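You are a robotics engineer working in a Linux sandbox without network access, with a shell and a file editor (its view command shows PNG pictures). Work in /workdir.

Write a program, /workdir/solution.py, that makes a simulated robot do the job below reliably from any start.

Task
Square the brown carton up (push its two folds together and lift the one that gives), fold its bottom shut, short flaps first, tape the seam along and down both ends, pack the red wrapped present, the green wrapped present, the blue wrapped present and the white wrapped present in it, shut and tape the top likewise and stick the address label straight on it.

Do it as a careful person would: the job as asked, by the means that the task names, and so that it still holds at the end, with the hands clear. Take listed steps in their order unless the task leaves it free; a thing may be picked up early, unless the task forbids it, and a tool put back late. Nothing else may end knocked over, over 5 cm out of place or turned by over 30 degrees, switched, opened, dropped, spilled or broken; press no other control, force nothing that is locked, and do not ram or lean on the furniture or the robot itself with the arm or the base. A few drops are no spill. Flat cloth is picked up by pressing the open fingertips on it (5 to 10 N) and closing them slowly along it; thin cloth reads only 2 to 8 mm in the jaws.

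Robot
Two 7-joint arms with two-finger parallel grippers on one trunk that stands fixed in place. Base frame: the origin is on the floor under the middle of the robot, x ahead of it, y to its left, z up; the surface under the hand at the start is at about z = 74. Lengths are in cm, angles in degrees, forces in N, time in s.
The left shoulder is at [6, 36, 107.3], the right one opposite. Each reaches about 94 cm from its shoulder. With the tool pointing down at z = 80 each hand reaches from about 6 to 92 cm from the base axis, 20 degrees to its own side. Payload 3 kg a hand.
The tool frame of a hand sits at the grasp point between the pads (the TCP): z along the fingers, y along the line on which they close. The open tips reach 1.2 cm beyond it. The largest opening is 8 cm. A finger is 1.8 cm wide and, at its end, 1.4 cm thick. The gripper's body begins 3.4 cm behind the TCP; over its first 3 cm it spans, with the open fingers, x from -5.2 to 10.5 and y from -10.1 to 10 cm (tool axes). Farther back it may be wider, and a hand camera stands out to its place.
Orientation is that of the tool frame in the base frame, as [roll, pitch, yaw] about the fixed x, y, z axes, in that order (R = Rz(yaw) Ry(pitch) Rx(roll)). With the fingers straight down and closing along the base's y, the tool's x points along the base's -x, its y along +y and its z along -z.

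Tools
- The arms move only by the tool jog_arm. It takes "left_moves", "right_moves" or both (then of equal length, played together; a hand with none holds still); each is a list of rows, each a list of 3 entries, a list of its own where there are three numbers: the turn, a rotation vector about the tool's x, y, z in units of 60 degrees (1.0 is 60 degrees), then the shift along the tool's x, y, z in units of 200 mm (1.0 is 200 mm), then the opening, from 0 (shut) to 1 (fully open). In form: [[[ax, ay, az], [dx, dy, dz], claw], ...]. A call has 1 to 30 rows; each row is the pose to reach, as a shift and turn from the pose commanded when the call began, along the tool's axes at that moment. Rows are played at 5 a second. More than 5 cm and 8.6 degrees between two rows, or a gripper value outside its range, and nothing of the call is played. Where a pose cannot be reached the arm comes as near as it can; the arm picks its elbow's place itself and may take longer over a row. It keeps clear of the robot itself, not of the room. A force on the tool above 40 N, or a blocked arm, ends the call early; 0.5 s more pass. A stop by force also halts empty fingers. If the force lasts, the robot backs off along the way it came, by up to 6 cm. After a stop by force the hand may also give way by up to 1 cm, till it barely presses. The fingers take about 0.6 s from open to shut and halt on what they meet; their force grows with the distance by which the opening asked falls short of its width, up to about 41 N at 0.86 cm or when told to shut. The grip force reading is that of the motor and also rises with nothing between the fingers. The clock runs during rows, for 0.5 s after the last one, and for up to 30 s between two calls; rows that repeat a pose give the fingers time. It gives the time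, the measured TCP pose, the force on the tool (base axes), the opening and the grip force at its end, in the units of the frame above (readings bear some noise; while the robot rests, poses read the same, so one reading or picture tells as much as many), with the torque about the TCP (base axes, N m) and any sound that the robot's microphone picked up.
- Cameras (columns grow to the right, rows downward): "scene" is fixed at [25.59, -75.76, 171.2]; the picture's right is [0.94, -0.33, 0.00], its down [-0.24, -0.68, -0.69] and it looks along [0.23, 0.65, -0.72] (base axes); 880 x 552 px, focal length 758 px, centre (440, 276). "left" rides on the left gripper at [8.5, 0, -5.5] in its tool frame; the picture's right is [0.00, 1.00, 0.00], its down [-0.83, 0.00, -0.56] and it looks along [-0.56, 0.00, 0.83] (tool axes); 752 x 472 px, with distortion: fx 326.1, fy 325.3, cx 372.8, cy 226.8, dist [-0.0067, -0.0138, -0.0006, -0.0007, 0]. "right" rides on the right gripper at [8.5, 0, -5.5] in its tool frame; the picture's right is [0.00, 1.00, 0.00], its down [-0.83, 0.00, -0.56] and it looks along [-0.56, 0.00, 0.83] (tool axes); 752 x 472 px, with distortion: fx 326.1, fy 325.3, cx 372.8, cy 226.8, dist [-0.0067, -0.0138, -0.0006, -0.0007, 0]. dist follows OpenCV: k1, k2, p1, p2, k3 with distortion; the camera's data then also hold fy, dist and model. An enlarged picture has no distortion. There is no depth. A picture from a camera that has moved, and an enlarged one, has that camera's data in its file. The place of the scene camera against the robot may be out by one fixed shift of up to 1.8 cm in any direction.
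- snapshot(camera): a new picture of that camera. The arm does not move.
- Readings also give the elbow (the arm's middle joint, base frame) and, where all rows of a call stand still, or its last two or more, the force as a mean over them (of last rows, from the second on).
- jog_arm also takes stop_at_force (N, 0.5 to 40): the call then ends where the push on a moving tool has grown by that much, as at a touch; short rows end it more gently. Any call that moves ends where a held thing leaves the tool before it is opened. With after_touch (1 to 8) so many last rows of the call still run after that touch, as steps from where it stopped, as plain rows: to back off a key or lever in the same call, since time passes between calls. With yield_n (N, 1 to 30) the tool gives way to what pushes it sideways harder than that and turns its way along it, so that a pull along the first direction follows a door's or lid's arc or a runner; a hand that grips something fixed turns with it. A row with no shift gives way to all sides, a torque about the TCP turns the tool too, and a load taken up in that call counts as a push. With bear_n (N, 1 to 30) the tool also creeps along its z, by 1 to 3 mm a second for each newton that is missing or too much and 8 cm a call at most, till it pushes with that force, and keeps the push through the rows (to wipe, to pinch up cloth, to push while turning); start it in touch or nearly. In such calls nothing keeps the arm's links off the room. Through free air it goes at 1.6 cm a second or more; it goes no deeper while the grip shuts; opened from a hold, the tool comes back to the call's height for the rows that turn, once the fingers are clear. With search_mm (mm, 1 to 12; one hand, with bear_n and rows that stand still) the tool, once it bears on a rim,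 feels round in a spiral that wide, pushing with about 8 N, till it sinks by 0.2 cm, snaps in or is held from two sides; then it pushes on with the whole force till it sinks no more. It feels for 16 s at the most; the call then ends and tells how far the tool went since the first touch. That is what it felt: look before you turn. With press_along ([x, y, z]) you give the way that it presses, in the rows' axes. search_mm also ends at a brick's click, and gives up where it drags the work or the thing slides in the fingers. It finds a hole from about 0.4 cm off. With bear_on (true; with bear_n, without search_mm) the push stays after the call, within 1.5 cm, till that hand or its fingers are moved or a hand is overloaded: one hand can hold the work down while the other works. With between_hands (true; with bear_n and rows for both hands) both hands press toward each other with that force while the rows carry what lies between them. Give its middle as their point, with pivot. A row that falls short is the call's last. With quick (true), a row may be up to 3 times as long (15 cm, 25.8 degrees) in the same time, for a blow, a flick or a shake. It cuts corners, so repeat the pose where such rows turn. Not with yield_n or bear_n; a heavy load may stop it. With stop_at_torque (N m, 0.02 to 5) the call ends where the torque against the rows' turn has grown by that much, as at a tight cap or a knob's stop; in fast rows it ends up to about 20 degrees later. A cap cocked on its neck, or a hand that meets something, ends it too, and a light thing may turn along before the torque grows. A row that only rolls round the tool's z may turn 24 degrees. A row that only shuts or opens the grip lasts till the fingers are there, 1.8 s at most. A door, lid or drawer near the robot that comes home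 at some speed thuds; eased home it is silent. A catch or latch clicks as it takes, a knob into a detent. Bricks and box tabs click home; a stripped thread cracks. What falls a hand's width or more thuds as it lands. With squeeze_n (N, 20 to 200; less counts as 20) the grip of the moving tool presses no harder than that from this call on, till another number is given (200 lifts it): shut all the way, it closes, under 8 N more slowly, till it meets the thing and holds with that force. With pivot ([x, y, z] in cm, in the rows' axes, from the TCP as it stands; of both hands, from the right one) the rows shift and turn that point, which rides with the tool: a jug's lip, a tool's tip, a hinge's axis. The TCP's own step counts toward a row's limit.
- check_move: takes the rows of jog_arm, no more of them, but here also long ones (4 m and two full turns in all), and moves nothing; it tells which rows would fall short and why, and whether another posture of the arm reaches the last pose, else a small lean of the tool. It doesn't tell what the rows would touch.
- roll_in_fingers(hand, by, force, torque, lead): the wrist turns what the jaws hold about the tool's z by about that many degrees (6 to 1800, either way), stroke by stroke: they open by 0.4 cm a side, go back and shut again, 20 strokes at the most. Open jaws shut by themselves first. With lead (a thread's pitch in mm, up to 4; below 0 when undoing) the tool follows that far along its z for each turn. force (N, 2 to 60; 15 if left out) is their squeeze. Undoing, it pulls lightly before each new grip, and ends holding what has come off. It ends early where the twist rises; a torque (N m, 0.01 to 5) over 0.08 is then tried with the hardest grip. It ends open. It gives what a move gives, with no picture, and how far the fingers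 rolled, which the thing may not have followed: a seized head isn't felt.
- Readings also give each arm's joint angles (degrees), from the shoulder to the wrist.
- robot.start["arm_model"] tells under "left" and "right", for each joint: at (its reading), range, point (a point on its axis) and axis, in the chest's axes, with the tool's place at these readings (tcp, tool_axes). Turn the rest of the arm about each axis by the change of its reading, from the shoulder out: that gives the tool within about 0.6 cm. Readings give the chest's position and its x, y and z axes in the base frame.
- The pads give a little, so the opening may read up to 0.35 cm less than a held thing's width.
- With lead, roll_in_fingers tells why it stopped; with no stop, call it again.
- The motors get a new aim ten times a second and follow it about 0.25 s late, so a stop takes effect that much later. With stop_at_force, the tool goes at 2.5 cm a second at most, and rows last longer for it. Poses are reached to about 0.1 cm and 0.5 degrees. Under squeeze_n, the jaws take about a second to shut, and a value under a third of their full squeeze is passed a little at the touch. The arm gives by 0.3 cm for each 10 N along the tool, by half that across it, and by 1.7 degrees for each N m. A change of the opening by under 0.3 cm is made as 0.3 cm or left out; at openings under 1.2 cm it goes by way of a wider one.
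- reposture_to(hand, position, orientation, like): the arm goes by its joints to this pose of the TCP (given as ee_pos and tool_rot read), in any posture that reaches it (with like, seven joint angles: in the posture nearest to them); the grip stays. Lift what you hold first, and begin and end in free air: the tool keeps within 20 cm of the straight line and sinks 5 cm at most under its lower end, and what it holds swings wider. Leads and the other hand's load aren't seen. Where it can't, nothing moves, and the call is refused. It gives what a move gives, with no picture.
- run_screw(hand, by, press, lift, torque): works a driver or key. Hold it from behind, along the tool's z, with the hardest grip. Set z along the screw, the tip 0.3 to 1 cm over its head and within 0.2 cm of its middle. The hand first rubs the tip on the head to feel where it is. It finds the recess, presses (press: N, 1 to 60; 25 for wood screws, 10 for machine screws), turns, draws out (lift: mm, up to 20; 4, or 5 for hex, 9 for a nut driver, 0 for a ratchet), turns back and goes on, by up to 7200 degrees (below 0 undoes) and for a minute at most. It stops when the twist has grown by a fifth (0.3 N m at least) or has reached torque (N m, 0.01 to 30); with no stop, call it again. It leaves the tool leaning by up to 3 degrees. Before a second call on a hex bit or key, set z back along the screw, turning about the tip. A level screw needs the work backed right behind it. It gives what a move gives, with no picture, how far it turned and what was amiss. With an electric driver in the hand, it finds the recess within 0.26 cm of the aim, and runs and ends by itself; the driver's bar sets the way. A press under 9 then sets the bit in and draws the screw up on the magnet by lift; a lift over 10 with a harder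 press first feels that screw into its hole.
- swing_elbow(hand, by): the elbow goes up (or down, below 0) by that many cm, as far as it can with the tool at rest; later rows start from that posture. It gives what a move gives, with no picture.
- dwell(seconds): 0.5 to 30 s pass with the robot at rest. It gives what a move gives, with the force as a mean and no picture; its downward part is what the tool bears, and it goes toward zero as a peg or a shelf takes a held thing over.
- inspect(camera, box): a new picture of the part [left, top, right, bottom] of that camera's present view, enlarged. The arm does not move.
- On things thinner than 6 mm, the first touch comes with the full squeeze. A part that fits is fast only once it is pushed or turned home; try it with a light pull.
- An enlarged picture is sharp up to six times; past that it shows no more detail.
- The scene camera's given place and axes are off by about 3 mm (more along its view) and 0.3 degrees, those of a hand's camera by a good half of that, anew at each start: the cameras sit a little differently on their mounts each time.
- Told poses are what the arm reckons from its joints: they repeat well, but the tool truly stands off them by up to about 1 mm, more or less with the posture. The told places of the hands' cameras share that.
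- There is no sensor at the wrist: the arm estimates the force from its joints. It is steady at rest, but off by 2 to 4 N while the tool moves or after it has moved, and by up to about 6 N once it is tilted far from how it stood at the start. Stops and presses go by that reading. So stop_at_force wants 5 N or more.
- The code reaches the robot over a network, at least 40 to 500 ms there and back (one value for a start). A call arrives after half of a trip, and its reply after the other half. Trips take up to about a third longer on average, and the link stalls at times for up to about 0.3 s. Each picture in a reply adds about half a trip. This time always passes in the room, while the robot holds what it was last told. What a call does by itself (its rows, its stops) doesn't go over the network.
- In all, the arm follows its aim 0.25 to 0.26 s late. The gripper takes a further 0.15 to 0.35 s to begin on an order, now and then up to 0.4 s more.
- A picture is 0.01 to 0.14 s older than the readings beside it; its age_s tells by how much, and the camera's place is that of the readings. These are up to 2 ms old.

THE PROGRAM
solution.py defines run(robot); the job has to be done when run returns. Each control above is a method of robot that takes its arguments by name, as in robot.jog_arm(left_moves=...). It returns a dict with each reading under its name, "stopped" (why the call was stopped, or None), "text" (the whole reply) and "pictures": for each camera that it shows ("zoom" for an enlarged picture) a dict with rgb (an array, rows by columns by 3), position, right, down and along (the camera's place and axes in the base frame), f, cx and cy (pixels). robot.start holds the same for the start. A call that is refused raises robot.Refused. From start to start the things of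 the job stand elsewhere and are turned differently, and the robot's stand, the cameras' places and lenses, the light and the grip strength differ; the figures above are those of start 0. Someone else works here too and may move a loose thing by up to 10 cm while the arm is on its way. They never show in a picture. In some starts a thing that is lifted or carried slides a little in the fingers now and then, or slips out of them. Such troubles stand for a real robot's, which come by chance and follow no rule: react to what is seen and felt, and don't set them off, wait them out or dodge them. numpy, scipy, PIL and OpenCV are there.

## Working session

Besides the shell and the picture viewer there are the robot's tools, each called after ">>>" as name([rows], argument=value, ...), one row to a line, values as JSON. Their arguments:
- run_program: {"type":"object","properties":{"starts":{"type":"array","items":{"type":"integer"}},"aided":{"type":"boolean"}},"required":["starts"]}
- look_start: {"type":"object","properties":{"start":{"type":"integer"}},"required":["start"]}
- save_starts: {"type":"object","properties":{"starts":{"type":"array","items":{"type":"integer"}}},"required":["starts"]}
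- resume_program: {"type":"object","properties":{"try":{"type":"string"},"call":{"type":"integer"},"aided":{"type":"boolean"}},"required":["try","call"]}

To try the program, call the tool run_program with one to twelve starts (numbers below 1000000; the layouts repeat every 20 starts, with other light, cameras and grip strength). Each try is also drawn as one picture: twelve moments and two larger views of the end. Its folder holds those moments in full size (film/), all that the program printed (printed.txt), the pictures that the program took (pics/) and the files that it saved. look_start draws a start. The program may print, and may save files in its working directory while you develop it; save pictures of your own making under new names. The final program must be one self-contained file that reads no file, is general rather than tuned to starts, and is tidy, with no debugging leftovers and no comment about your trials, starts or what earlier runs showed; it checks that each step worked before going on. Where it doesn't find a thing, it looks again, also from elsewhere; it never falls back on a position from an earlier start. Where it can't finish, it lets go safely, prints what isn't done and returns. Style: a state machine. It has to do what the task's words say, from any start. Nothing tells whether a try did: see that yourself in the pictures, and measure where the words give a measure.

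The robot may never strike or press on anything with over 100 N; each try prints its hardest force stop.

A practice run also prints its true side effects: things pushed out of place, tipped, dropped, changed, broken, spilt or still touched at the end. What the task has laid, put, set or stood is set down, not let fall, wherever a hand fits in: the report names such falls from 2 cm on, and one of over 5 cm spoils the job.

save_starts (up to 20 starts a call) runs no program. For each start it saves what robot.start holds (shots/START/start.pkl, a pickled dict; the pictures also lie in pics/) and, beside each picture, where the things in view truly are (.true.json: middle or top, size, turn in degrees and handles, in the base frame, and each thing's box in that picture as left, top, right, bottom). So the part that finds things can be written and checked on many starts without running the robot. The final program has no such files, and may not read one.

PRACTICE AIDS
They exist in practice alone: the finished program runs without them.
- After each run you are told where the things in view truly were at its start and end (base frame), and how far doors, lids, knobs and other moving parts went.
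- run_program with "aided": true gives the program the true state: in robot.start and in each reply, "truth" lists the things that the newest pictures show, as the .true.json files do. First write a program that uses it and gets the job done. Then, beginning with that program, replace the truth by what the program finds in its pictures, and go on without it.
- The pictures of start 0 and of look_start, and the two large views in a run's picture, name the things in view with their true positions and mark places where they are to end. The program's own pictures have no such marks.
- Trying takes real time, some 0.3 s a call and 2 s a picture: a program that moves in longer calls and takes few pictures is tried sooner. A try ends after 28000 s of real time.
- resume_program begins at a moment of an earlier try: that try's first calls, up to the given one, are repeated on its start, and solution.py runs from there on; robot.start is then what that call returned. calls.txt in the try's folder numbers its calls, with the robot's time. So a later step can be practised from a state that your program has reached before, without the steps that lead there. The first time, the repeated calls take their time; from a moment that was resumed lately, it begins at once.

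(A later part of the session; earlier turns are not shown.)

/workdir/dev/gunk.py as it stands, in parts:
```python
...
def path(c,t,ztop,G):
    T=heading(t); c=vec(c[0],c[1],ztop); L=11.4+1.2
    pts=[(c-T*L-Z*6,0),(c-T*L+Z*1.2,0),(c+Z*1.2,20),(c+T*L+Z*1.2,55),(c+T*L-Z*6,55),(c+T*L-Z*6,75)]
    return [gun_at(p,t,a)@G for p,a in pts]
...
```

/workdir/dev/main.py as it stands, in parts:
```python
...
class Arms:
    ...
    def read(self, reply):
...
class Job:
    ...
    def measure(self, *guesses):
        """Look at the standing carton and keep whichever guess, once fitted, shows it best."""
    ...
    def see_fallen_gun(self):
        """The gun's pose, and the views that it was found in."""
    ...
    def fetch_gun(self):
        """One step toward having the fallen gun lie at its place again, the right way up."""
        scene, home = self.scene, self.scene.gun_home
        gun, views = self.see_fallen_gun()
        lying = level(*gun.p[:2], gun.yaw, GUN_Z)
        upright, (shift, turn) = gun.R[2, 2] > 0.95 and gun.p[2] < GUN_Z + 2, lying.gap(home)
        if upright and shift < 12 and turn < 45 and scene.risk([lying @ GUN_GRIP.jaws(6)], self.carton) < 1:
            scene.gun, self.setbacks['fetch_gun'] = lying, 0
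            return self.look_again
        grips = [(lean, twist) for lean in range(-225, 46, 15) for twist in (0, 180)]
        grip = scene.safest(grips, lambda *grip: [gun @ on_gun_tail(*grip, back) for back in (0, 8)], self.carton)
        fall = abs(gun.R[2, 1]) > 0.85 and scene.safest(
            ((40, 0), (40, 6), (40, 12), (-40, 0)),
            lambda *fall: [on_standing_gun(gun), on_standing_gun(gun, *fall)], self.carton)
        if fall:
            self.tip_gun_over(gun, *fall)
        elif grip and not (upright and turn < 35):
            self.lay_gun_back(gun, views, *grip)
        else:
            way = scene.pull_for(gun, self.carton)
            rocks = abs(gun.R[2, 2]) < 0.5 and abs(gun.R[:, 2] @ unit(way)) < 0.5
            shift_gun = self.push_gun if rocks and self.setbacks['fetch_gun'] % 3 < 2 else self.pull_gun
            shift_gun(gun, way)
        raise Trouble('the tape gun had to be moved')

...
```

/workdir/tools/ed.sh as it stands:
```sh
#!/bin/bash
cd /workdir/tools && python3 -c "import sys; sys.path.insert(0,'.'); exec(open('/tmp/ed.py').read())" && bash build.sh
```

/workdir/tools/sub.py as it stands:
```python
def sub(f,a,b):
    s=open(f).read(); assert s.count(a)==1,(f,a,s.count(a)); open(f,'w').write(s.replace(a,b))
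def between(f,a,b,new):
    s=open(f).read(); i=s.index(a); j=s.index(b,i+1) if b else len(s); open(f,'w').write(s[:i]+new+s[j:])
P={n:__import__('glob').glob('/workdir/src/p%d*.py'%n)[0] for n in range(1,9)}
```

```bash
cd /workdir && cat src/p8*.py | sed -n 420,800p
```

```text
        """Come over a pose at the roll, clear of these parts of the gun, from which the hand can go that way."""
        def poses(*option):
            return [on_gun_roll(gun, *option).moved(offset + shift) for shift in (0 * Z, 8 * Z, way)]
        leans = [(0, 0)] + [(lean, swing) for lean in (15, 30, 45) for swing in (0, 45, 90, 135, -45)]
        options = [(yaw, *lean) for lean in leans for yaw in (0, 30, -30, 60, -60, 90, -90)
                   if clearances(cloud(hand_at(poses(yaw, *lean)[0])), [(gun, part) for part in parts]).min() > 0.5]
        option = self.scene.safest(options, poses, self.carton)
        expect(option, 'the tape gun is out of reach')
        touch = poses(*option)[0]
        self.come_over(touch.up(3))
        return touch

    def pull_gun(self, gun, way):
        """Press on its roll and draw it along."""
        arms, touch = self.arms, self.come_to_roll(gun, 0 * Z, way, GUN_TIP)
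        expect(arms.move(right=touch.up(-2), step=0.2, stop_at_force=7), 'the tape gun was missed')
        pressing = {'bear_n': 15, 'press_along': (-Z @ touch.R).tolist()}
        arms.move(right=[arms.aim[RIGHT]] * 4 + [arms.aim[RIGHT].moved(way)], step=0.7, **pressing)

    def push_gun(self, gun, way):
        """Drawn lengthwise on its edge it would only rock, so the fingers push its roll from behind."""
        arms, stroke = self.arms, way + 3 * unit(way)
        touch = self.come_to_roll(gun, -8.5 * unit(way) - 3.3 * Z, stroke, GUN_TIP, GUN_ROLL)
        arms.move(right=touch, step=0.3, stop_at_force=7)
        arms.move(right=arms.aim[RIGHT].moved(stroke), step=0.5, stop_at_force=15)

    def lay_gun_back(self, gun, views, lean, twist):
        """Lift it by its handle's end, swing it to hang hub forward, and lay it down at its place."""
        arms, home, grip = self.arms, self.scene.gun_home, gun @ on_gun_tail(lean, twist)
        self.come_over(gun @ on_gun_tail(lean, twist, 8))
        gun = find_fallen_gun(views + [arms.look(RIGHT, self.clutter())], self.carton, gun) or gun
        self.grip_gun(gun @ on_gun_tail(lean, twist), 20)
        goal = level(max(home.p[0], 55), home.p[1], -15 if twist else home.yaw, GUN_Z)
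        way = [gun.p + share * (goal.p - gun.p) for share in np.linspace(0, 1, 5)]
        over_carton = min(np.hypot(*(point - self.carton.frame.p)[:2]) for point in way) < 24
        height = (self.carton.frame.p[2] if over_carton else TABLE) + 32
        hung = [within_reach(RIGHT, Pose([*point[:2], height], down(yaw), 0))
                for point, yaw in zip(way, np.linspace(40 + wrap(facing(grip) - 40), goal.yaw + twist, 5))]
        arms.move(right=hung[0], step=1.5)
        arms.move(right=hung[1:], step=2.5)
        arms.move(right=[goal @ Pose([-3, -1.77, 29], lay_by_tail(0, lean, twist).R, 0) for lean in (0, 32, -32)],
                  step=2.5, turn=6)
        arms.move(right=[goal @ lay_by_tail(slope, np.interp(slope, (45, 90), (-32, 0)), twist)
                         for slope in (0, *sweep(0, 80))], step=2.5)
        arms.move(right=goal @ lay_by_tail(90, 0, twist), step=0.5, stop_at_force=10)
        arms.grip(RIGHT, 6)
        above = self.clear_height() + 6
        arms.travel(above, right=within_reach(RIGHT, Pose([*goal.p[:2], above], down(twist / 2), 8)))

    def gun_at(self, x, rise, tilt, y=0, twist=0):
        """The right hand's pose for a station of the gun, twisted against the handle by so many degrees."""
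        grip = Pose(self.gun_grip.p, rot(Z, twist) @ self.gun_grip.R, 0)
        return self.carton.frame @ gun_on_lid(x, rise, tilt, y) @ grip

    def roll_on_wall(self, end, tilt, first, last):
        """The jaws give under the gun's leverage, so with the roller on the wall a twist of the hand sets its push.

        The roll rips audibly for each 2 cm or so of tape that sticks; the count is returned."""
        arms, x = self.arms, end * (HALF_LENGTH + SKIN + 0.9)
        twist = np.interp(arms.squeeze[RIGHT], (20, 34), (11, 3)) + 2 * (end < 0)
        arms.sounds.clear()
        for extra in (0, 4):
            arms.move(right=[self.gun_at(x, first, tilt), self.gun_at(x, first, tilt, twist=-end * (twist + extra)),
                             self.gun_at(x, last, tilt, twist=-end * (twist + extra + 2))], step=0.45, turn=2)
            arms.move(right=self.gun_at(x, last, tilt), turn=3)
            if arms.sounds.count('rip') >= 2:
                break
        expect('rip' in arms.sounds, 'the tape did not stick to the wall')
        return arms.sounds.count('rip')

    def roll_onto_lid(self, opening):
        """The handle slides in the jaws, so the lid is felt for; pried jaws tell of a roller caught behind the edge."""
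        arms = self.arms
        arms.move(right=[self.gun_at(12.6, 0.4, 0), self.gun_at(12.4, 2.6, 0)], step=0.6)
        for rise in np.arange(2.6, 5.5, 0.7):
            caught = arms.move(right=self.gun_at(10, rise, 0), step=0.5, stop_at_force=12)
            if not caught and arms.pose[RIGHT].opening < opening + 0.08:
                break
        expect(arms.move(right=self.gun_at(10, -0.3, 0), step=0.25, stop_at_force=8), 'the roller missed the lid')
        slide = (arms.aim[RIGHT].p - self.gun_at(10, 1.15, 0).p)[2]
        self.gun_grip = self.gun_grip.moved(-slide * X)

    def roll_on_lid(self, stations, weight):
        """Keep the roller's push at about 9 N."""
        for x, tilt in stations:
            self.arms.move(right=self.gun_at(x, 0.8, tilt), step=0.7)
            excess = np.clip(self.arms.force[RIGHT][2] - weight - 9, -9, 30)
            self.gun_grip = self.gun_grip.moved(-excess / 30 * X)

    def carry_gun(self, *frames):
        """Low over the table, from where it is through these frames."""
        frames = [self.arms.aim[RIGHT] @ self.gun_grip.inv(), *frames]
        way = [frame for pair in zip(frames, frames[1:]) for frame in gun_way(*pair)[1:]]
        self.arms.move(right=[frame @ self.gun_grip for frame in way], step=2.5)

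    def tape(self):
        try:
            self.run_tape()
        except Trouble as trouble:
            if not isinstance(trouble, Slip):
                self.put_gun_back()
            raise
        self.put_gun_back()
        return self.check_taped

    def run_tape(self):
        """Up the far wall, along the seam and down the near wall; tilting the gun back then cuts the tape."""
        arms, frame, gun = self.arms, self.carton.frame, self.gun_at
        self.carry_gun((arms.aim[RIGHT] @ GUN_GRIP.inv()).up(2.5), frame @ gun_on_lid(14, -6, 0, GUN_BESIDE_WALL))
        arms.move(right=[gun(14, -6, 0), gun(13.2, -6, 0)], step=2)
        weight, opening = arms.force[RIGHT][2], arms.pose[RIGHT].opening
        rips = self.roll_on_wall(1, 0, -6, -0.5)
        self.roll_onto_lid(opening)
        arms.move(left=frame @ on_long_flaps(90, -0.4))
        self.roll_on_lid(((10, 0), (8, 0), (4, 0)), weight)
        expect(arms.pose[RIGHT].opening < opening + 0.3, 'the roller is caught')
        arms.move(left=[frame @ on_long_flaps(90, 1.5), frame @ on_long_flaps(90, 3).moved(6 * Y)], step=1)
        arms.move(left=[frame @ on_long_flaps(90, 7).moved(14 * Y), frame @ hold_beside_tape(10).moved(8 * Y)])
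        self.roll_on_lid(((1, 5), (-2, 10), (-6, 20), (-9, 28)), weight)
        arms.move(left=frame @ [hold_beside_tape(6), hold_beside_tape(1)], step=2.5)
        arms.move(left=frame @ hold_beside_tape(-0.7), step=0.3)
        with arms.carrying():
            arms.move(right=[gun(-10.6, 0.8, 32), gun(-11.5, 1.8, 40), gun(-13.2, 1.2, 55), gun(-13.2, -1.8, 66)],
                      step=0.7)
        self.rips = min(rips, self.roll_on_wall(-1, 66, -2, -5.8))
        for tilt in range(46, 20, -4):
            arms.move(right=gun(-12.2, -5.8, tilt), turn=3)
            if 'snap' in arms.sounds or np.linalg.norm(arms.force[RIGHT] - weight * Z) > 8:
                break
        arms.move(right=[gun(-15, -5, tilt), gun(-15, -5, 20, -6), gun(-15, -4, 10, GUN_BESIDE_WALL)], step=1.5)

    def put_gun_back(self):
        """Sideways off the carton, then down on its nose and flat."""
        arms, frame, home = self.arms, self.carton.frame, self.scene.gun_home
        gun = arms.aim[RIGHT] @ self.gun_grip.inv()
        aside = vec(0, min(GUN_BESIDE_WALL - 2 - (frame.inv() @ gun @ GUN_ROLLER)[1], 0), 1)
        self.carry_gun(gun.moved(frame.R @ aside), gun_raised(home, 1).up(2.5))
        arms.move(right=[gun_raised(home, share).up(0.3) @ self.gun_grip for share in np.linspace(1, 0, 11)], step=1.2,
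                  left=arms.aim[LEFT].at_least(self.clear_height()))
        arms.move(right=home.up(-0.5) @ self.gun_grip, step=0.3, stop_at_force=9)
        arms.grip(RIGHT, 6)
        self.scene.gun = home

    def check_taped(self):
        self.measure(self.carton)
        rips, self.rips = self.rips, 0
        expect(min(self.carton.long.values()) > 75, 'the tape does not hold the flaps')
        expect(taped_share(self.views, self.carton.frame) > 0.9, 'the tape does not cover the seam')
        expect(rips > 1 or self.setbacks['check_taped'] > 1, 'the tape does not reach far down both ends')
        self.done.add(f'tape the {self.end}')
        return self.next_state()

    def turn_over(self):
        """Squeeze the long walls between both hands' fingertips and roll the carton end over end."""
        arms, axis, clear = self.arms, self.carton.frame.at_height(0), self.clear_height()

        def squeeze(*stations, **options):
            return arms.move_both(axis, squeeze_wall, stations, **options)
        # Up high the left wrist keeps away from its shoulder, or the elbow would swing back to the wall.
        ahead = max(37 - np.linalg.norm(axis @ squeeze_wall(1, clear, 0, 4) @ WRIST - SHOULDER[LEFT]), 0)
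        above = {hand: axis @ squeeze_wall(sign, FLIP_GRIP_Z + 14, 0, 4, 0, ahead) for hand, sign in SIGN.items()}
        arms.travel(clear, left=Pose(above[LEFT].at_least(clear).p, arms.aim[LEFT].R, 8))
        arms.travel(clear, **above)
        squeeze((FLIP_GRIP_Z + 5, 0, 1.5), step=2.5)
        expect(not squeeze((FLIP_GRIP_Z, 0, 1.5), step=0.5, stop_at_force=10), 'a hand met something beside the carton')
        squeeze((FLIP_GRIP_Z, 0, -0.8), step=0.4)
        swing = np.clip(44 - left_wrist_bend(arms.aim[LEFT]), 0, 14)
        with arms.carrying():
            squeeze((FLIP_Z, 0, -0.8), step=1.5)
            squeeze(*((FLIP_Z, turn, -0.8, -swing * sin(turn)) for turn in sweep(0, 180, step=6)))
            squeeze((FLIP_END_Z + 1.5, 180, -0.8), step=1.2)
        squeeze((FLIP_END_Z - 0.1, 180, -0.8), step=0.3)
        squeeze((FLIP_END_Z, 180, 1.5), step=0.5)
        squeeze((FLIP_END_Z + 6, 180, 2), *((FLIP_END_Z + 22, turn, 6, 0, ahead) for turn in (180, 90)))
        self.measure(Carton(axis.at_height(ON_BOTTOM), -2), self.carton)
        expect(self.end == 'top', 'the carton was not turned over')
        return self.next_state()

    def open_long_flaps(self):
        """Bend the long flaps far out, so that they stay clear of the hand's camera."""
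        arms, frame = self.arms, self.carton.frame
        arms.travel(self.clear_height(), **{hand: frame @ at_long(sign, 2, 11, 15) for hand, sign in SIGN.items()})
        arms.move_both(frame, at_long, [(2, 5.5, 15)], step=2)
        arms.move_both(frame, push_long_out, [0, *sweep(0, -125, step=6)])
        arms.move_both(frame, push_long_out, [-100, -75, -50], step=1.5)
        self.overbend = 18
        self.measure(Carton(frame, self.carton.shear, (-64, -64)))
        expect(max(self.carton.long.values()) < -45, 'the long flaps did not stay open')
        return self.next_state()

    def clearest(self, name, options):
        """Of these lists of left hand poses, the one with the most room that does not strain the arm."""
        others = copy(self.scene)
        others.presents = {key: present for key, present in self.scene.presents.items() if key != name}

        def cost(poses):
            points = cloud([solid for pose in poses for solid in hand_at(pose)])
            blocked = sum(poses[0].gap(pose)[0] < 1 and poses[0].gap(pose)[1] < 30 for pose in self.blocked)
            return others.crowding(points, self.carton, 1) + arm_strain(poses[0]) + blocked
        return min(options, key=lambda poses: cost(poses) + (poses[0].opening > 7) / 10)

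    def next_stack(self):
        return int(len(self.stacks[1]) < len(self.stacks[0]))

    def stowage(self, stack):
        return STOWAGE[bool(self.stacks[stack])][stack]

    def stowed(self, stack, height):
        """The left hand's pose with a present of this height on that stack."""
        lean, _, across = self.stowage(stack)
        z = FLOOR + height + (sum(self.stacks[stack]) - 0.2 if self.stacks[stack] else 0)
        return self.carton.frame.at_height(TABLE) @ Pose([0, across, z], leaning(-90, lean), 0)

    def grasp_for(self, name):
        (frame, size), (lean, offset, _) = self.scene.presents[name], self.stowage(self.next_stack())
        grasps = []
        for turn in range(0, 360, 90):
            length, width = abs(rot(Z, turn) @ size)[:2]
            along = np.clip(offset, 1.2 - length / 2, length / 2 - 1.2)
            grasp = Pose([-along, 0, size[2] - 0.6], leaning(0, lean), min(width + 1.6, 8))
            grasps.append([frame @ level(0, 0, turn, 0) @ grasp])
        return self.clearest(name, grasps)[0]

    def see_presents(self, views, wanted):
        """Bring the presents' places up to date; how far the wanted one was from where it was believed."""
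        presents, before = self.scene.presents, self.scene.presents[wanted]
        presents[wanted] = None
        for name in self.unpacked():
            found = (find_present(view, name, self.scene.board, self.taken()) for view in views)
            presents[name] = next(filter(None, found), presents[name])
        return before.frame.gap(presents[wanted].frame)[0] if before and presents[wanted] else np.inf

    def reach_for(self, name):
        """Come down over the present until it is seen right between the fingers; False if the carton is in the way."""
        arms, scene, rise = self.arms, self.scene, 13
        searches = iter(range(-1, len(SURVEYS)))
        for _ in range(10):
            if scene.presents[name]:
                grasp = self.grasp_for(name).jaws(8)
                hemmed_in = room_beside(self.carton, grasp) < 0.3
                rise = 18 if hemmed_in else rise
                if rise < 13:
                    arms.travel(TABLE + 16, left=grasp.up(13))
                else:
                    arms.travel(TABLE + 25, left=aloft(grasp))
                arms.move(left=grasp.up(rise), step=2.5)
                error = self.see_presents([arms.look(LEFT)], name)
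                if rise != 13 and error < 1:
                    return not hemmed_in
                rise = 4 if error < 3 else 13
            elif (which := next(searches, 0)) < 0:
                arms.travel(TABLE + 25, left=aloft(overlook(1, scene.board.p, TABLE)))
                self.see_presents([arms.look(LEFT)], name)
            else:
                self.see_presents(self.overview(which), name)
                self.stand_by()
        raise Trouble(f'the {name} present was not found')

    def fetch_present(self, name):
        """It lies too close to the carton for an upright hand, so a leaning one takes it to the board."""
        frame, size = self.scene.presents[name]
        way = self.clearest(name, [
            [frame @ level(0, 0, turn + skew, 0) @ tool(size[2] * Z, leaning(0, lean), 8, (back - 0.6) * Z)
             for back in (0, 3, 6, 14)]
            for turn in range(0, 360, 90) if abs(rot(Z, turn) @ size)[1] < 6
            for skew in (0, -20, 20) for lean in (0, -15, -30, 15, 30, 45)])
        self.arms.travel(TABLE + 25, left=way[-1])
        self.arms.move(left=way[0], step=0.5, stop_at_force=10)
        self.put_on_board(name, frame, size, way[-1].p - way[0].p + Z)

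    def put_on_board(self, name, frame, size, way_out):
        """Grip the present that stands on this frame, take it out that way and set it down where the board has room."""
        arms, scene = self.arms, self.scene
        expect(arms.grip(LEFT, 0, squeeze_n=20) > 2.4, f'the {name} present was missed')
        held, opening = arms.aim[LEFT], min(arms.pose[LEFT].opening + 1.6, 8)
        scene.presents[name], grip = None, frame.inv() @ held
        place = scene.place_on_board(frame.yaw, grip.jaws(opening), size, self.carton)
        with arms.carrying():
            arms.move(left=[held.up(0.5), held.moved(way_out)], step=0.5, stop_at_force=20)
            arms.travel(TABLE + 25, left=place @ grip.up(5))
        arms.move(left=place @ grip.up(-2), step=0.4, stop_at_force=7)
        arms.grip(LEFT, opening)
        scene.presents[name], self.lifted = Present(place, size), False

    def topple(self, name):
        """A present that has come to stand on its end is too tall for the carton."""
        frame, size = self.scene.presents[name]
        turns = (0, 180) if size[0] < size[1] else (90, 270)
        pushes = [[frame @ level(0, 0, turn, 0) @ Pose([x, 0, size[2] + 0.2], down(yaw), 0)
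                   for x in (-min(size) / 2 - 1.6, 2)] for turn in turns for yaw in (0, 180)]
        start, end = self.clearest(name, pushes)
        self.arms.travel(TABLE + 20, left=start.up(2))
        self.arms.move(left=[start, end, end.up(3)], step=0.6, stop_at_force=10)

    def push_stack_aside(self):
        """Push the right stack's upper present over to the wall, to make room for the left stack."""
        floor, top = self.carton.frame.at_height(TABLE), FLOOR + sum(self.stacks[0])
        way = [floor @ Pose([0, y, top + z], leaning(-90, lean), 2)
               for y, z, lean in ((3.8, 2.2, 24), (3.8, 0.3, 24), (0.8, 0.3, 16), (1.5, 1.1, 17))]
        self.arms.move(left=[self.arms.aim[LEFT].at_height(way[0].p[2]), *way], step=0.7, stop_at_force=15)
        self.arms.move(left=self.arms.aim[LEFT].at_height(TABLE + 25), step=2.5)

    def count_packed(self, name):
        self.scene.presents[name], self.lifted, self.jams = None, False, 0
        self.done.add(f'pack the {name} present')

    def pack(self):
        arms, name, stack = self.arms, self.unpacked()[0], self.next_stack()
        self.stand_by()
        if self.jams and stack:
            arms.travel(TABLE + 25, left=self.stowed(1, 0).at_height(TABLE + 16).jaws(2))
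            self.push_stack_aside()
        if not self.reach_for(name):
            self.fetch_present(name)
            raise Trouble(f'the {name} present lay too close to the carton')
        (frame, size), grasp = self.scene.presents[name], self.grasp_for(name)
        if size[2] > 5.2:
            self.topple(name)
            raise Trouble(f'the {name} present stood on its end')
        width, stowed = abs(grasp.R[:, 1] @ frame.R) @ size, self.stowed(stack, size[2])
        arms.move(left=grasp.up(3), step=2.5)
        if arms.move(left=grasp, step=0.5, stop_at_force=10):
            self.blocked.append(grasp)
            raise Trouble(f'the hand met something on its way to the {name} present')
        expect(abs(arms.grip(LEFT, 0, squeeze_n=20) - width) < 0.5, f'the {name} present was missed')
        self.lifted = True
        with arms.carrying():
            arms.move(left=grasp.jaws(0).up(3), step=1.5)
            arms.move(left=[grasp.jaws(0).up(11), aloft(grasp.jaws(0)), stowed.at_height(TABLE + 25)])
            expect(self.carton_stayed(), 'the carton has moved')
            arms.move(left=stowed.at_height(TABLE + 16), step=2.5)
            arms.move(left=stowed, step=0.5, stop_at_force=12)
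            if arms.aim[LEFT].p[2] > (ON_BOTTOM - 1.2 if self.jams else stowed.p[2] + 1.5):
                self.jams += 1
                raise Trouble(f'the {name} present does not go in')
        expect(abs(arms.pose[LEFT].opening - width) < 0.5, f'the {name} present slipped out')
        arms.grip(LEFT, min(width + 1.2, 8))
        self.stacks[stack].append(size[2])
        self.count_packed(name)
        if not stack and len(self.stacks[0]) == 1:
            self.push_stack_aside()
        self.measure(self.carton)
        return self.next_state()

    def take_out(self):
        """A present that fell into the carton goes back to the board; where the hand cannot get at it, it stays."""
        name, frame = self.unpacked()[0], self.carton.frame
        x, y, _ = find_inside(self.views, name, frame) + 0.6 * X
        stack, size = int(y > 0), vec(*PRESENTS[name])
        if abs(x) > 4 or self.setbacks['take_out'] % 3 == 2:
            self.stacks[stack].extend([size[2]] * int(abs(x) < 4))
            self.count_packed(name)
            return self.next_state()
        grasp = self.stowed(stack, size[2]).moved(np.clip(x, -0.8, 0.8) * frame.R[:, 0]).jaws(8)
        self.stand_by()
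        self.arms.travel(TABLE + 25, left=grasp.at_height(TABLE + 16))
        self.arms.move(left=grasp, step=0.5, stop_at_force=10)
        under_hand = level(*grasp.p[:2], facing(grasp), grasp.p[2] + 0.6 - size[2])
        self.put_on_board(name, under_hand, size, (TABLE + 16 - self.arms.aim[LEFT].p[2]) * Z)
        return self.look_again

    def raise_long_flaps(self):
        """Bring the long flaps back to just outside upright, where the short ones pass between them."""
        arms, frame, angles = self.arms, self.carton.frame, self.carton.long
        self.bends += 1
        expect(self.bends % 5, 'the long flaps do not stay upright')
        if min(angles.values()) <= -14:
            first = min(angles.values()) - 10
            outside = against_flap(first - 5, 8.5, 30, 0.9, 1)
            arms.travel(self.clear_height(), **{hand: frame @ at_long(sign, outside[0] - 1, 14, 15)
                                                for hand, sign in SIGN.items()})
            arms.move_both(frame, at_long, [(*outside, 30)], step=2.5)
            arms.move_both(frame, push_long_in, [first, *sweep(first, self.overbend, step=7)])
            arms.move_both(frame, at_long, [(-7, 7, 35)], step=1.5)
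            self.overbend += 4
        else:
            arms.travel(self.clear_height(), **{hand: frame @ at_long(sign, 2.7, 12, 22)
                                                for hand, sign in SIGN.items()})
            arms.move_both(frame, at_long, [(2.7, 6.2, 22)], step=2)
            arms.move_both(frame, push_long_out, [-12], step=0.5)
            arms.move_both(frame, at_long, [(2, 6.2, 18)])
```

```bash
cd /workdir && cat runs/093_start343/brief.txt 2>/dev/null | tail -60; ls runs/093_start343 | head -30; cat dev/probe.py
```

```text
>fetch_gun #326 t644 
 #339 fallen [77.9,-4.9,79.3] x[-0.25,-0.89,0.38] z[0.96,-0.17,0.23] true ([77.8, -4.6, 78.9], -106.0, 90) [333, 336, 339] 4s
TROUBLE #345 fetch_gun the tape gun had to be moved
>look_again #347 t696 
>fetch_gun #347 t696 
 #360 fallen [77.3,-29.6,78.9] x[-0.14,-0.91,0.38] z[0.99,-0.14,0.03] true ([77.4, -29.5, 78.9], -98.0, 90) [354, 357, 360] 2s
TROUBLE #366 fetch_gun the tape gun had to be moved
>look_again #368 t741 
>fetch_gun #368 t741 
 #381 fallen [66.5,-27.1,77.1] x[-0.39,-0.92,-0.03] z[-0.0,-0.03,1.0] true ([66.7, -27.0, 76.9], -114.0, 0) [375, 378, 381] 3s
 #385 fallen [66.4,-27.0,77.1] x[-0.41,-0.91,0.05] z[0.07,0.03,1.0] true ([66.7, -27.0, 76.9], -114.0, 0) [375, 378, 381, 385] 0s
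TROUBLE #387 fetch_gun the hand met the tape gun too early
>look_again #389 t783 
>fetch_gun #389 t783 
 #402 fallen [66.9,-27.0,77.6] x[-0.46,-0.89,-0.08] z[-0.02,-0.08,1.0] true ([67.3, -27.2, 76.9], -119.0, 0) [396, 399, 402] 4s
 #405 fallen [66.9,-27.2,77.2] x[-0.49,-0.87,0.06] z[0.08,0.02,1.0] true ([67.3, -27.2, 76.9], -119.0, 0) [396, 399, 402, 405] 0s
TROUBLE #407 fetch_gun the hand met the tape gun too early
>look_again #409 t821 
>fetch_gun #409 t821 
 #422 fallen [68.0,-18.9,82.3] x[0.18,0.98,0.07] z[0.91,-0.19,0.37] true ([68.4, -27.7, 76.9], -127.0, 0) [416, 419, 422] 3s
TROUBLE #426 fetch_gun the tape gun had to be moved
>look_again #428 t864 
>fetch_gun #428 t864 
 #441 fallen [67.9,-24.5,84.6] x[-0.06,0.79,0.61] z[-0.9,0.22,-0.38] true ([70.7, -30.6, 76.9], -151.0, 0) [435, 438, 441] 3s
TROUBLE #445 fetch_gun the tape gun had to be moved
>look_again #447 t902 
>fetch_gun #447 t902 
 #461 fallen [66.7,-31.4,85.9] x[0.06,0.73,0.68] z[-0.91,0.32,-0.26] true ([69.7, -39.8, 76.9], 175.0, 0) [455, 458, 461] 3s
TROUBLE #464 fetch_gun the tape gun was missed
>look_again #466 t939 
>fetch_gun #466 t939 
 #479 fallen [66.9,-31.5,85.8] x[0.09,0.73,0.68] z[-0.89,0.36,-0.27] true ([69.7, -39.8, 76.9], 175.0, 0) [473, 476, 479] 3s
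TROUBLE #482 fetch_gun the tape gun was missed
>look_again #484 t976 
>fetch_gun #484 t976 
 #497 fallen [66.8,-31.5,85.9] x[0.08,0.74,0.67] z[-0.89,0.36,-0.29] true ([69.7, -39.8, 76.9], 175.0, 0) [491, 494, 497] 3s
TROUBLE #500 fetch_gun the tape gun was missed
END #502 t1013 real604 elbow34/58 margin(12, 'rJ7#338') done8
brief.txt
calls.txt
film
film.png
log.txt
look_329.pkl
look_330.pkl
look_333.pkl
look_336.pkl
look_339.pkl
look_350.pkl
look_351.pkl
look_354.pkl
look_357.pkl
look_360.pkl
look_371.pkl
look_372.pkl
look_375.pkl
look_378.pkl
look_381.pkl
look_385.pkl
look_392.pkl
look_393.pkl
look_396.pkl
look_399.pkl
look_402.pkl
look_405.pkl
look_412.pkl
look_413.pkl
look_416.pkl
"""Instrumentation around dev/main.py: log.txt (calls), brief.txt (states, estimates vs truth), look_N.pkl, state_N.pkl."""
import sys, glob, pickle, shutil, time, traceback, os, numpy as np
import main as M
from gap import armgap
from main import *
class S: state=''; n=0; t=0; truth={}; now={}; elbow=0; looks=[]; minm=(99,'')
LOG=open('log.txt','a'); BR=open('brief.txt','a')
def log(*a): print(*a,file=LOG,flush=True)
def brief(*a): print(*a,file=BR,flush=True); log('==',*a)
r1=lambda v,d=1: str(np.round(np.asarray(v,float),d).tolist()).replace(' ','')
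ri=lambda v: str(np.round(np.asarray(v,float)).astype(int).tolist()).replace(' ','')
RANGE=np.array([[-164,164],[-99,99],[-164,164],[6,174],[-164,164],[-33,179],[-209,119]])
def key(t): return t['name']+(str(t['size'][0]) if t['name']=='wrapped present' else '')
call0=Arms.call
def call(self,name,**k):
    S.n+=1; f=sys._getframe(1); where=[]
    while f:
        if isinstance(f.f_locals.get('self'),Job) and f.f_code.co_name not in('run','f'): where.append('%s:%d'%(f.f_code.co_name,f.f_lineno))
        f=f.f_back
    try: r=call0(self,name,**k)
    except Trouble as e: brief(f'#{S.n} REFUSED',where[:2],str(e)[:200]); raise
    S.t=r.get('t',S.t)
    if r.get('truth'): S.now={key(t):t for t in r['truth']}; S.truth.update(S.now)
    if name in('snapshot','inspect'): log(f'#{S.n} {name} {k.get("camera")}',' '.join(where[:2])); return r
    hands=[h for h in HANDS if h+'_moves' in k or k.get('hand')==h]
    extra=[str(r['stopped'])[:130]] if r.get('stopped') else []
    extra+=[k_+':'+str(v)[:120] for k_,v in r.items() if 'out of reach' in k_ or k_=='heard' and v]
    o=[f'#{S.n} t{S.t:.0f}',name[:3] if name!='jog_arm' else '',' '.join(where[:2])]
    for h in hands:
        if S.state=='tape' and h==RIGHT: o.append('roller'+r1(S.job.carton.frame.inv()@self.pose[h]@GUN_GRIP.inv()@GUN_ROLLER-LID*Z,2)+'FK'+ri(self.force[h]@S.job.carton.frame.R)+('B' if 'bear_n' in k else '')+'M'+r1(np.array(r['right_moment'])@S.job.carton.frame.R,2))
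        o.append(f'| {h[0]}{r1(self.pose[h].p)} F{ri(self.force[h])} o{self.pose[h].opening} g{r[h+"_grasp_force"]:.0f} q{ri(self.joints[h])}')
        m=np.minimum(self.joints[h]-RANGE[:,0],RANGE[:,1]-self.joints[h])
        if m.min()<S.minm[0]: S.minm=(round(m.min()),f'{h[0]}J{m.argmin()+1}#{S.n}')
    g=armgap(self.joints[LEFT],self.joints[RIGHT])
    if g[0]<2.5: extra.append('armgap %.1f %s'%g)
    if name=='swing_elbow': brief(f'#{S.n} swing',where[:1],'y%.0f'%r['left_elbow'][1],ri(self.joints[LEFT]),str(r.get('stopped'))[:60])
    S.elbow=max(S.elbow,r['left_elbow'][1]); log(*o,*extra)
    odd=[e for e in extra if 'as much as was asked' not in e and not set(e[6:].replace(',',' ').split())<={'rip','snap'}]
    big=[h[0]+ri(self.force[h]) for h in HANDS if np.linalg.norm(self.force[h])>19]
    if odd or big: brief(f'#{S.n}',where[:2],*odd,*big)
    return r
Arms.call=call
from gap import gap as handgap
rows0=Arms.rows
def rows(self,paths,step,turn):
    R=rows0(self,paths,step,turn); worst=(3,'')
    for row in R[::2]+R[-1:]:
        p={**self.aim,**row}
        if p[LEFT].gap(p[RIGHT])[0]<32: worst=min(worst,handgap(p[LEFT],p[RIGHT],worst[0]))
    if worst[0]<2.2 and 'fold_short' not in S.state: brief(f'#{S.n+1} gap',*worst)
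    return R
Arms.rows=rows
look0=Arms.look
def look(self,hand,hidden=()):
    v=look0(self,hand,hidden); v.n=S.n
    pickle.dump(dict(hand=hand,pose=self.pose,hidden=list(hidden),colour=self.table_colour[hand],truth=S.now,position=v.position),open(f'look_{S.n}.pkl','wb'))
    return v
Arms.look=look
def true_carton(T,like):
    try:
        f=vec(*T['brown carton']['centre']); yaw=T['brown carton']['yaw']; th=T['brown carton left wall']['now']
        b=vec(*T['brown carton back wall']['centre']); c=(f+b)/2
    except KeyError: return None
    return c,wrap(yaw-like,180)+like,th
def flaps(T,z):
    e='bottom' if z>88 else 'top'
    return ri([T.get(f'brown carton {w} {e} flap',{}).get('now',999) for w in('front','back','left','right')])
fit0=M.fit_carton
def fitc(views,guess):
    c,m=fit0(views,guess); c.match=m; S.last=c; return c,m
M.fit_carton=fitc
best0=M.best_carton
def best(views,guesses,*a):
    S.last=None; S.area=-1e9; got=best0(views,guesses,*a); c=S.last; m=c.match; p=c.params(); T=S.truth; tc=true_carton(T,p[2])
    o=[f' #{S.n} carton',r1(p[:3]),'z%.0f'%c.frame.p[2],'sh%.0f'%p[3],'L'+ri(p[4:6]),'S'+ri(p[6:]),'m%.2f'%m]
    if tc: o+=['| err',r1(c.frame.R.T@(c.frame.p-tc[0]-4.7*Z)),'%.1f'%(p[2]-tc[1]),'th%.0f'%tc[2],flaps(T,c.frame.p[2])]
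    brief(*o); pickle.dump(dict(looks=[v.n for v in views],guesses=guesses,got=c,truth=dict(T)),open(f'fit_{S.n}.pkl','wb')); return got
M.best_carton=best
def spy(name,truth):
    f0=getattr(M,name)
    def f(*a,**k):
        r=r0=f0(*a,**k)
        if isinstance(r,Present):
            if not np.allclose(r.size,PRESENTS[a[1]]): brief('  tumbled',a[1],r.size)
            r=r.frame
        try: e=truth(r,*a)
        except Exception as x: e=''
        if e is not None: brief(f' #{S.n}',name,a[1] if name=='find_present' else '','NONE' if r is None else (r1([*r.p[:2],r.yaw]) if isinstance(r,Pose) else r1(r)),e)
        return r0
    setattr(M,name,f)
def off(r,k,turn=0,per=360,d=(0,0,0),quiet=True):
    t=S.truth[k]; c=level(*t['centre'][:2],t['yaw'])@vec(*d)
    if r is None: return 'true'+r1(t['centre'])+str(t['yaw'])+' tilt'+str(t.get('tilt'))
    e=[r.p[0]-c[0],r.p[1]-c[1],wrap(r.yaw-t['yaw']-turn,per)]
    return None if quiet and max(map(abs,e[:2]))<0.5 and abs(e[2])<2.5 else 'err'+r1(e)+' z%.1f'%t['centre'][2]
spy('find_flat_carton',lambda r,*a: off(r,'brown carton',d=(7.5,0,0),quiet=False))
spy('find_lying_carton',lambda r,*a: r1(S.truth['brown carton']['centre'])+str(S.truth['brown carton']['yaw'])+' th%.0f'%S.truth['brown carton left wall']['now'])
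spy('find_gun',lambda r,*a: off(r,'red tape gun'))
spy('find_label',lambda r,*a: off(r,'address label',90))
spy('find_label_on_lid',lambda r,*a: off(r,'address label',90,180,quiet=False)+' tilt%d'%S.truth['address label']['tilt'])
spy('find_present',lambda r,v,n,*a: off(r,'wrapped present%.1f'%PRESENTS[n][0],0,90 if n=='green' else 180))
fallen0=M.find_fallen_gun
def fallen(views,carton,guess=None):
    t0=time.time(); g=fallen0(views,carton,guess); t=S.truth.get('red tape gun')
    brief(f' #{S.n} fallen','NONE' if g is None else r1(g.p)+' x'+r1(g.R[:,0],2)+' z'+r1(g.R[:,2],2),'true',t and (t['centre'],t['yaw'],t.get('tilt')),[v.n for v in views],'%.0fs'%(time.time()-t0)); return g
M.find_fallen_gun=fallen
def stowed(job):
    K=job.carton.frame.at_height(TABLE); o=[]
    for n,s in PRESENTS.items():
        t=S.truth.get('wrapped present%.1f'%s[0])
        if t and (f'pack the {n} present' in job.done or n==job.unpacked()[0]): o.append(n[0]+r1(K.inv()@vec(*t['centre']))+'t%d'%t['tilt'])
    return ' '.join(o)
STATES='survey slide_carton square stand_up fold_short_flaps fold_long_flaps hold_flaps_shut take_gun tidy_gun fetch_gun tape check_taped turn_over open_long_flaps pack take_out raise_long_flaps take_label lay_label press_label regrip_label stand_clear look_again'.split()
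SOURCE=None
class Stop(BaseException): pass
def run(robot,stop=None,states=STATES,first=None,prepare=None):
    shutil.copy(M.__file__,'main_used.py'); job=S.job=Job(robot); state='survey'; t0=time.time()
    S.t=robot.start['t']
    if prepare: state=first; prepare(job); job.arms.wall=job.scene.left_end
    elif S.t>0.5:
        for f in sorted(glob.glob('/workdir/runs/*/state_*_*.pkl'),key=os.path.getmtime,reverse=True):
            if abs(float(f[:-4].split('_')[-1])-S.t)<1.5 and (not SOURCE or SOURCE in f):
                d=pickle.load(open(f,'rb'))
                if all(d['arms']['pose'][h].gap(job.arms.pose[h])[0]<0.3 for h in HANDS): break
        else: raise SystemExit('no saved state')
        job.__dict__.update(d['job']); job.arms.__dict__.update(d['arms']); S.n=d['n']; S.truth=d['truth']; state=first or d['state']; job.arms.wall=job.scene.left_end or np.inf
    def wrap_state(name):
        f0=getattr(Job,name)
        def f(self):
            pickle.dump(dict(job={k:v for k,v in self.__dict__.items() if k!='arms'},arms={k:v for k,v in self.arms.__dict__.items() if k!='robot'},n=S.n,truth=S.truth,state=name),open('state_%d_%.1f.pkl'%(S.n,S.t),'wb'))
            brief(f'>{name} #{S.n} t{S.t:.0f}',stowed(self) if name in('raise_long_flaps','take_label','take_out') or name=='pack' and self.lifted else '')
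            S.state=name
            if stop and stop(name,self): raise Stop
            try: return f0(self)
            except Trouble as e: brief(f'TROUBLE #{S.n}',name,str(e)[:150]); raise
            except Exception: brief('EXCEPTION',traceback.format_exc()[-900:]); raise
        f.__name__=name; setattr(Job,name,f)
    for name in states: wrap_state(name)
    try: job.run(getattr(job,state))
    except Stop: pass
    except Exception: brief(traceback.format_exc()[-900:]); raise
    finally: brief(f'END #{S.n} t{S.t:.0f} real{time.time()-t0:.0f} elbow{S.elbow:.0f}/{job.scene.left_end or 0:.0f} margin{S.minm} done{len(job.done)}')

# ---- deliberate drops, to practise the recoveries
def sabotage(robot,presents=0,gun=None,plan=None):
    rng=np.random.default_rng(int(abs(np.sum(robot.start['pictures']['left']['rgb'][::7,::7].astype(int))))+int(time.time()))
    names=list(rng.permutation(list(PRESENTS))[:presents])
    D={n:('across',rng.uniform(5,22)) if rng.random()<0.6 else ('down',rng.uniform(10,24)) for n in names}
    if gun: D['gun']=(gun,rng.choice(['out','back']),rng.uniform(0.05,0.95))
    if plan: D=dict(plan)
    brief('sabotage',D); call1=Arms.call
    def call(self,name,**k):
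        job=S.job; hit=None
        if name=='jog_arm':
            f=sys._getframe(1); stack=[]
            while f: stack.append(f.f_code.co_name); f=f.f_back
            def poses(h): return [self.aim[h]@Pose(20*np.array(s),Rotation.from_rotvec(np.radians(60*np.array(t))).as_matrix()) for t,s,c in k[h+'_moves']]
            n=job.unpacked()[0] if job.unpacked() else None
            if S.state=='pack' and n in D and 'left_moves' in k and self.aim[LEFT].opening==0 and self.pose[LEFT].opening>2.5:
                kind,v=D[n]
                for i,p in enumerate(poses(LEFT)):
                    r=np.hypot(*(p.p-job.carton.frame.p)[:2])
                    if p.p[2]>TABLE+8 and (r<v if kind=='across' else r<4 and p.p[2]<TABLE+v): hit=(LEFT,i,n,p); break
            if 'gun' in D and 'carry_gun' in stack and job.end==D['gun'][0] and ('put_gun_back' in stack)==(D['gun'][1]=='back'):
                i=int(D['gun'][2]*len(k['right_moves'])); hit=(RIGHT,i,'gun',poses(RIGHT)[i])
        if not hit: return call1(self,name,**k)
        h,i,n,p=hit; del D[n]; rows=k[h+'_moves']; w=min((self.pose[h].opening+1.0)/8,1); j=max(i-3,0)
        rows=rows[:j]+[[r[0],r[1],w] for r in rows[j:i+2]]; rows+=[rows[-1]]*3
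        r=dict(call1(self,name,**{h+'_moves':rows[:30]})); call1(self,name,**{h+'_moves':[[[0,0,0],[0,0,0],0.0]]})
        brief('DROP',n,'at K',r1(job.carton.frame.at_height(TABLE).inv()@p.p),'o',self.pose[h].opening)
        r['stopped']='stopped in row %d (%s hand): the held thing left the tool'%(i,h); return r
    Arms.call=call
```

```bash
cd /workdir && cat src/p8*.py | sed -n '800,$p'
```

```text
            arms.move_both(frame, at_long, [(2, 6.2, 18)])
            self.overbend = 14
        self.measure(Carton(frame, self.carton.shear, (-5, -5), self.carton.short.values()))
        return self.next_state()

    def take_label(self):
        arms, scene = self.arms, self.scene
        self.stand_by()
        for rise in (17, 17, 30, 17):
            arms.travel(self.clear_height(), left=scene.label @ Pose([-4, 0, rise], down(-60), 8))
            label = find_label([arms.look(LEFT)])
            settled = label is not None and rise < 20 and label.gap(scene.label)[0] < 2
            scene.label = scene.feeder = label or scene.label
            if settled:
                break
        if not settled and self.skew is not None:
            return self.press_label
        expect(settled, 'the label was not found')
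        expect(self.carton_stayed(), 'the carton has moved')
        self.skew = np.clip((22 + left_wrist_bend(label @ under_label(0, 0, 0, 0))) / 1.75, 0, 22)

        def under(*stations):
            return [label @ under_label(self.skew, *station) for station in stations]
        beside = label @ level(-3, -14, 15, 0) @ under_label(self.skew, 0, 14, 3.5)  # keeps the wrist bent
        arms.move(left=[Pose(beside.p, down(-60), 3.5), beside, *under((-1.5, 6, 3.5))])
        arms.move(left=under((-1, -1.4, 3.5), (1, -1.1, 3.5), (1.3, 0.3, 3.5), (1.9, 1.6, 3.5)), step=0.6)
        with suppress(Trouble):  # the label jolts the fingers as they close on it
            arms.move(left=under(*((1.9, 1.6, opening) for opening in sweep(3.5, 0, step=0.5))), squeeze_n=200)
        arms.grip(LEFT, 0)
        arms.move(left=under((2.2, 3, 0), (2.8, 6, 0), (3, 13, 0)), step=0.6)
        return self.lay_label

    def lay_label(self):
        """Stand the label on its far end on the left flap, tip it down flat and draw the finger off its glue."""
        arms, frame, skew = self.arms, self.carton.frame, self.skew
        arms.travel(TABLE, left=frame @ tip_label(skew, 57).up(8))
        arms.move(left=frame @ tip_label(skew, 57).up(1), step=1.5)
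        arms.move(left=[frame @ tip_label(skew, angle) for angle in (57, *sweep(57, 0))], step=0.6)
        arms.grip(LEFT, 1.2)
        arms.move(left=[arms.aim[LEFT].moved(frame.R @ vec(-back, 0, -1)) for back in (1.3, 4.5)], step=0.3)
        arms.move(left=arms.aim[LEFT].moved(frame.R @ vec(-3, 0, 5)), step=1)
        return self.press_label

    def see_label(self, guess=None):
        frame = self.carton.frame
        self.arms.travel(self.clear_height(), left=frame @ Pose([-0.5, 0.6, LID + 14], down(-90), 8))
        return find_label_on_lid(self.arms.look(LEFT), guess or frame @ level(-0.5, 3.6, 0, LID))

    def press_label(self):
        arms, label = self.arms, self.see_label()
        if not label:
            self.measure(self.carton)  # the glue on the finger may have drawn the carton along
            label = self.see_label()
        if not label:
            return self.regrip_label
        for x in (4, 0, -4):
            press = label @ tool([x, 0, 0], down(0), 3)
            arms.move(left=press.up(2), step=2.5)
            arms.move(left=press.up(-0.8), step=0.3, stop_at_force=10)
            arms.move(left=press.up(2), step=1)
        label = self.see_label(label)
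        expect(label and abs(wrap(label.yaw - self.carton.frame.yaw, 180)) < 8, 'the label does not lie straight')
        self.done.add('stick the label on')
        return self.stand_clear

    def regrip_label(self):
        """A label that is not on the carton may cling to a finger: let it hang straight and shut the jaws on it."""
        self.regrips += 1
        expect(self.regrips % 3, 'the label is not on the carton')
        above = self.carton.frame @ tool([0, 3.6, LID + 18], leaning(-90, self.skew), 1.2)
        self.arms.travel(self.clear_height(), left=above)
        self.arms.call('dwell', seconds=3)
        self.arms.grip(LEFT, 0)
        return self.lay_label

    def stand_clear(self):
        self.arms.move(left=self.arms.aim[LEFT].up(10))

    # ---- setbacks

    def setback(self, state, reason):
        """Note it; True while the state is worth another try."""
        print(f'{state.__name__}: {reason}')
        self.setbacks[state.__name__] += 1
        tries = 9 if state in (self.square, self.pack, self.tape, self.fetch_gun) else 4
        return self.setbacks[state.__name__] < tries

    def let_go(self):
        """Each hand rises and leaves the other one's side; the left one may have to wait for the right one."""
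        arms = self.arms
        for hand in (LEFT, RIGHT, LEFT):
            try:
                arms.withdraw(hand, self.clear_height())
                if SIGN[hand] * arms.aim[hand].p[1] < -10:
                    arms.move(**{hand: arms.aim[hand].moved(-arms.aim[hand].p[1] * Y)}, step=2.5)
            except Trouble as trouble:
                print(f'letting go: {trouble}')

    def look_again(self):
        if not self.scene.board:
            return self.survey
        if not self.carton:
            return self.stand_up
        all_taped = self.end == 'top' and (self.rips or 'tape the top' in self.done)
        if not self.scene.gun and not (all_taped and self.setbacks['fetch_gun'] > 7):
            return self.fetch_gun
        guesses = [self.carton]
        if self.end == 'bottom' and 'tape the bottom' in self.done:
            guesses.insert(0, Carton(self.carton.frame.at_height(ON_BOTTOM)))
        self.measure(*guesses)
        return self.next_state()

    def run(self, state):
        while state:
            try:
                state = state()
            except Exception as trouble:
                state = self.look_again if self.setback(state, trouble) else None
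                self.let_go()
        self.let_go()
        left_over = [step for step in STEPS if step not in self.done]
        print('Not done: ' + ', '.join(left_over) if left_over else 'All done.')


def run(robot):
    job = Job(robot)
    job.run(job.survey)
```

```bash
cd /workdir && cat > /tmp/ed.py <<'EOF'
from sub import *
sub(P[8], '''        scene, home = self.scene, self.scene.gun_home
        gun, views = self.see_fallen_gun()
''', '''        scene, home = self.scene, self.scene.gun_home
        with suppress(Trouble):  # the gun may have pushed the carton, or may hide it
            self.measure(self.carton)
        gun, views = self.see_fallen_gun()
''')
EOF
tools/ed.sh && python3 -c "import ast;ast.parse(open('dev/main.py').read())" && grep -n "may have pushed" dev/main.py
cat > solution.py <<'EOF'
import sys; sys.path.insert(0,'/workdir/dev')
import probe
def run(robot):
    probe.SOURCE='089_start343'
    probe.run(robot, stop=lambda name,job: name=='tape')
EOF
```

```text
1642:        with suppress(Trouble):  # the gun may have pushed the carton, or may hide it
```

>>> resume_program(try="089_start343", call=326, aided=true)

```text
start 343: the program ran to its end; ended at 1024 s after 188 calls; force stops 0; side effects: parcel back top is still touched; parcel front top is still touched; parcel gun is still touched; picture: runs/094_start343/film.png
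truly, at the start (base frame, cm): brown carton middle [68.6, 6.0, 74.2], turned -87.0 degrees; wrapped present middle [55.0, 27.5, 76.5], turned 93.0 degrees; brown carton inside top [64.2, 5.8, 81.8], turned -87.0 degrees; wrapped present middle [55.1, 37.5, 76.7], turned 86.0 degrees; wrapped present middle [63.4, 27.4, 76.2], turned 88.0 degrees; wrapped present middle [63.5, 37.4, 76.4], turned 95.0 degrees; address label middle [83.7, 26.4, 81.5], turned -79.0 degrees; present board middle [59.2, 32.5, 74.4], turned 90.0 degrees; brown carton back bottom flap middle [60.4, -9.3, 75.1], turned to 0.0 degrees (shut 90.0, open 0.0); brown carton right bottom flap middle [61.0, -12.8, 74.4], turned to -0.0 degrees (shut 90.0, open 0.0); brown carton front bottom flap middle [59.7, 5.6, 74.2], turned to 0.0 degrees (shut 90.0, open 0.0); brown carton left bottom flap middle [60.0, 9.2, 74.8], turned to 0.0 degrees (shut 90.0, open 0.0); brown carton back wall middle [69.3, -8.9, 75.1], turned to 178.0 degrees (shut 90.0, open 0.0); brown carton right wall middle [69.5, -12.5, 74.4], turned to 2.0 degrees (shut 90.0, open 0.0); brown carton left wall middle [68.5, 9.6, 74.8], turned to 2.0 degrees (shut 90.0, open 0.0)
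truly, at the end (base frame, cm): brown carton middle [62.8, -0.7, 79.2], turned -34.0 degrees; wrapped present middle [57.0, -10.3, 79.1], turned 56.0 degrees; address label middle [83.7, 26.4, 81.5], turned -79.0 degrees; brown carton left top flap middle [52.8, -3.0, 83.9], turned to 89.7 degrees (shut 90.0, open 0.0); red tape gun middle [73.0, -37.2, 85.2], turned -16.0 degrees; brown carton front top flap middle [60.7, -3.9, 84.3], turned to 90.0 degrees (shut 90.0, open 0.0); brown carton left wall middle [49.5, -1.1, 79.2], turned to 87.5 degrees (shut 90.0, open 0.0); brown carton back top flap middle [57.0, -10.6, 84.3], turned to 90.0 degrees (shut 90.0, open 0.0); brown carton back wall middle [54.8, -13.8, 79.2], turned to 92.5 degrees (shut 90.0, open 0.0); brown carton right top flap middle [64.9, -11.4, 83.9], turned to 89.7 degrees (shut 90.0, open 0.0); brown carton right bottom flap middle [64.9, -11.4, 74.5], turned to 89.7 degrees (shut 90.0, open 0.0); brown carton right wall middle [68.1, -13.4, 79.2], turned to 87.5 degrees (shut 90.0, open 0.0); present board middle [59.2, 32.5, 74.4], turned 90.0 degrees; carton leaflet middle [99.8, -9.5, 87.3], turned -97.0 degrees
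truly, parts that move: brown carton back bottom flap turns from 90 (shut) to 0 (open) degrees: 0 at the start, -16 to 90.3 on the way, 90 at the end; brown carton right bottom flap turns from 90 (shut) to 0 (open) degrees: -0 at the start, -0 to 118.9 on the way, 89.7 at the end; brown carton front bottom flap turns from 90 (shut) to 0 (open) degrees: 0 at the start, -3.5 to 90.3 on the way, 90 at the end; brown carton left bottom flap turns from 90 (shut) to 0 (open) degrees: 0 at the start, 0 to 120.6 on the way, 89.7 at the end; brown carton back wall turns from 90 (shut) to 0 (open) degrees: 178 at the start, 45 to 178 on the way, 92.5 at the end; brown carton right wall turns from 90 (shut) to 0 (open) degrees: 2 at the start, 2 to 135 on the way, 87.5 at the end; brown carton left wall turns from 90 (shut) to 0 (open) degrees: 2 at the start, 2 to 135 on the way, 87.5 at the end; brown carton right top flap turns from 90 (shut) to 0 (open) degrees: -0 at the start, -0 to 119.3 on the way, 89.7 at the end
fetch_gun: the tape gun is out of reach
fetch_gun: the tape gun had to be moved
fetch_gun: the tape gun had to be moved
fetch_gun: the tape gun had to be moved
fetch_gun: the tape gun had to be moved
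```

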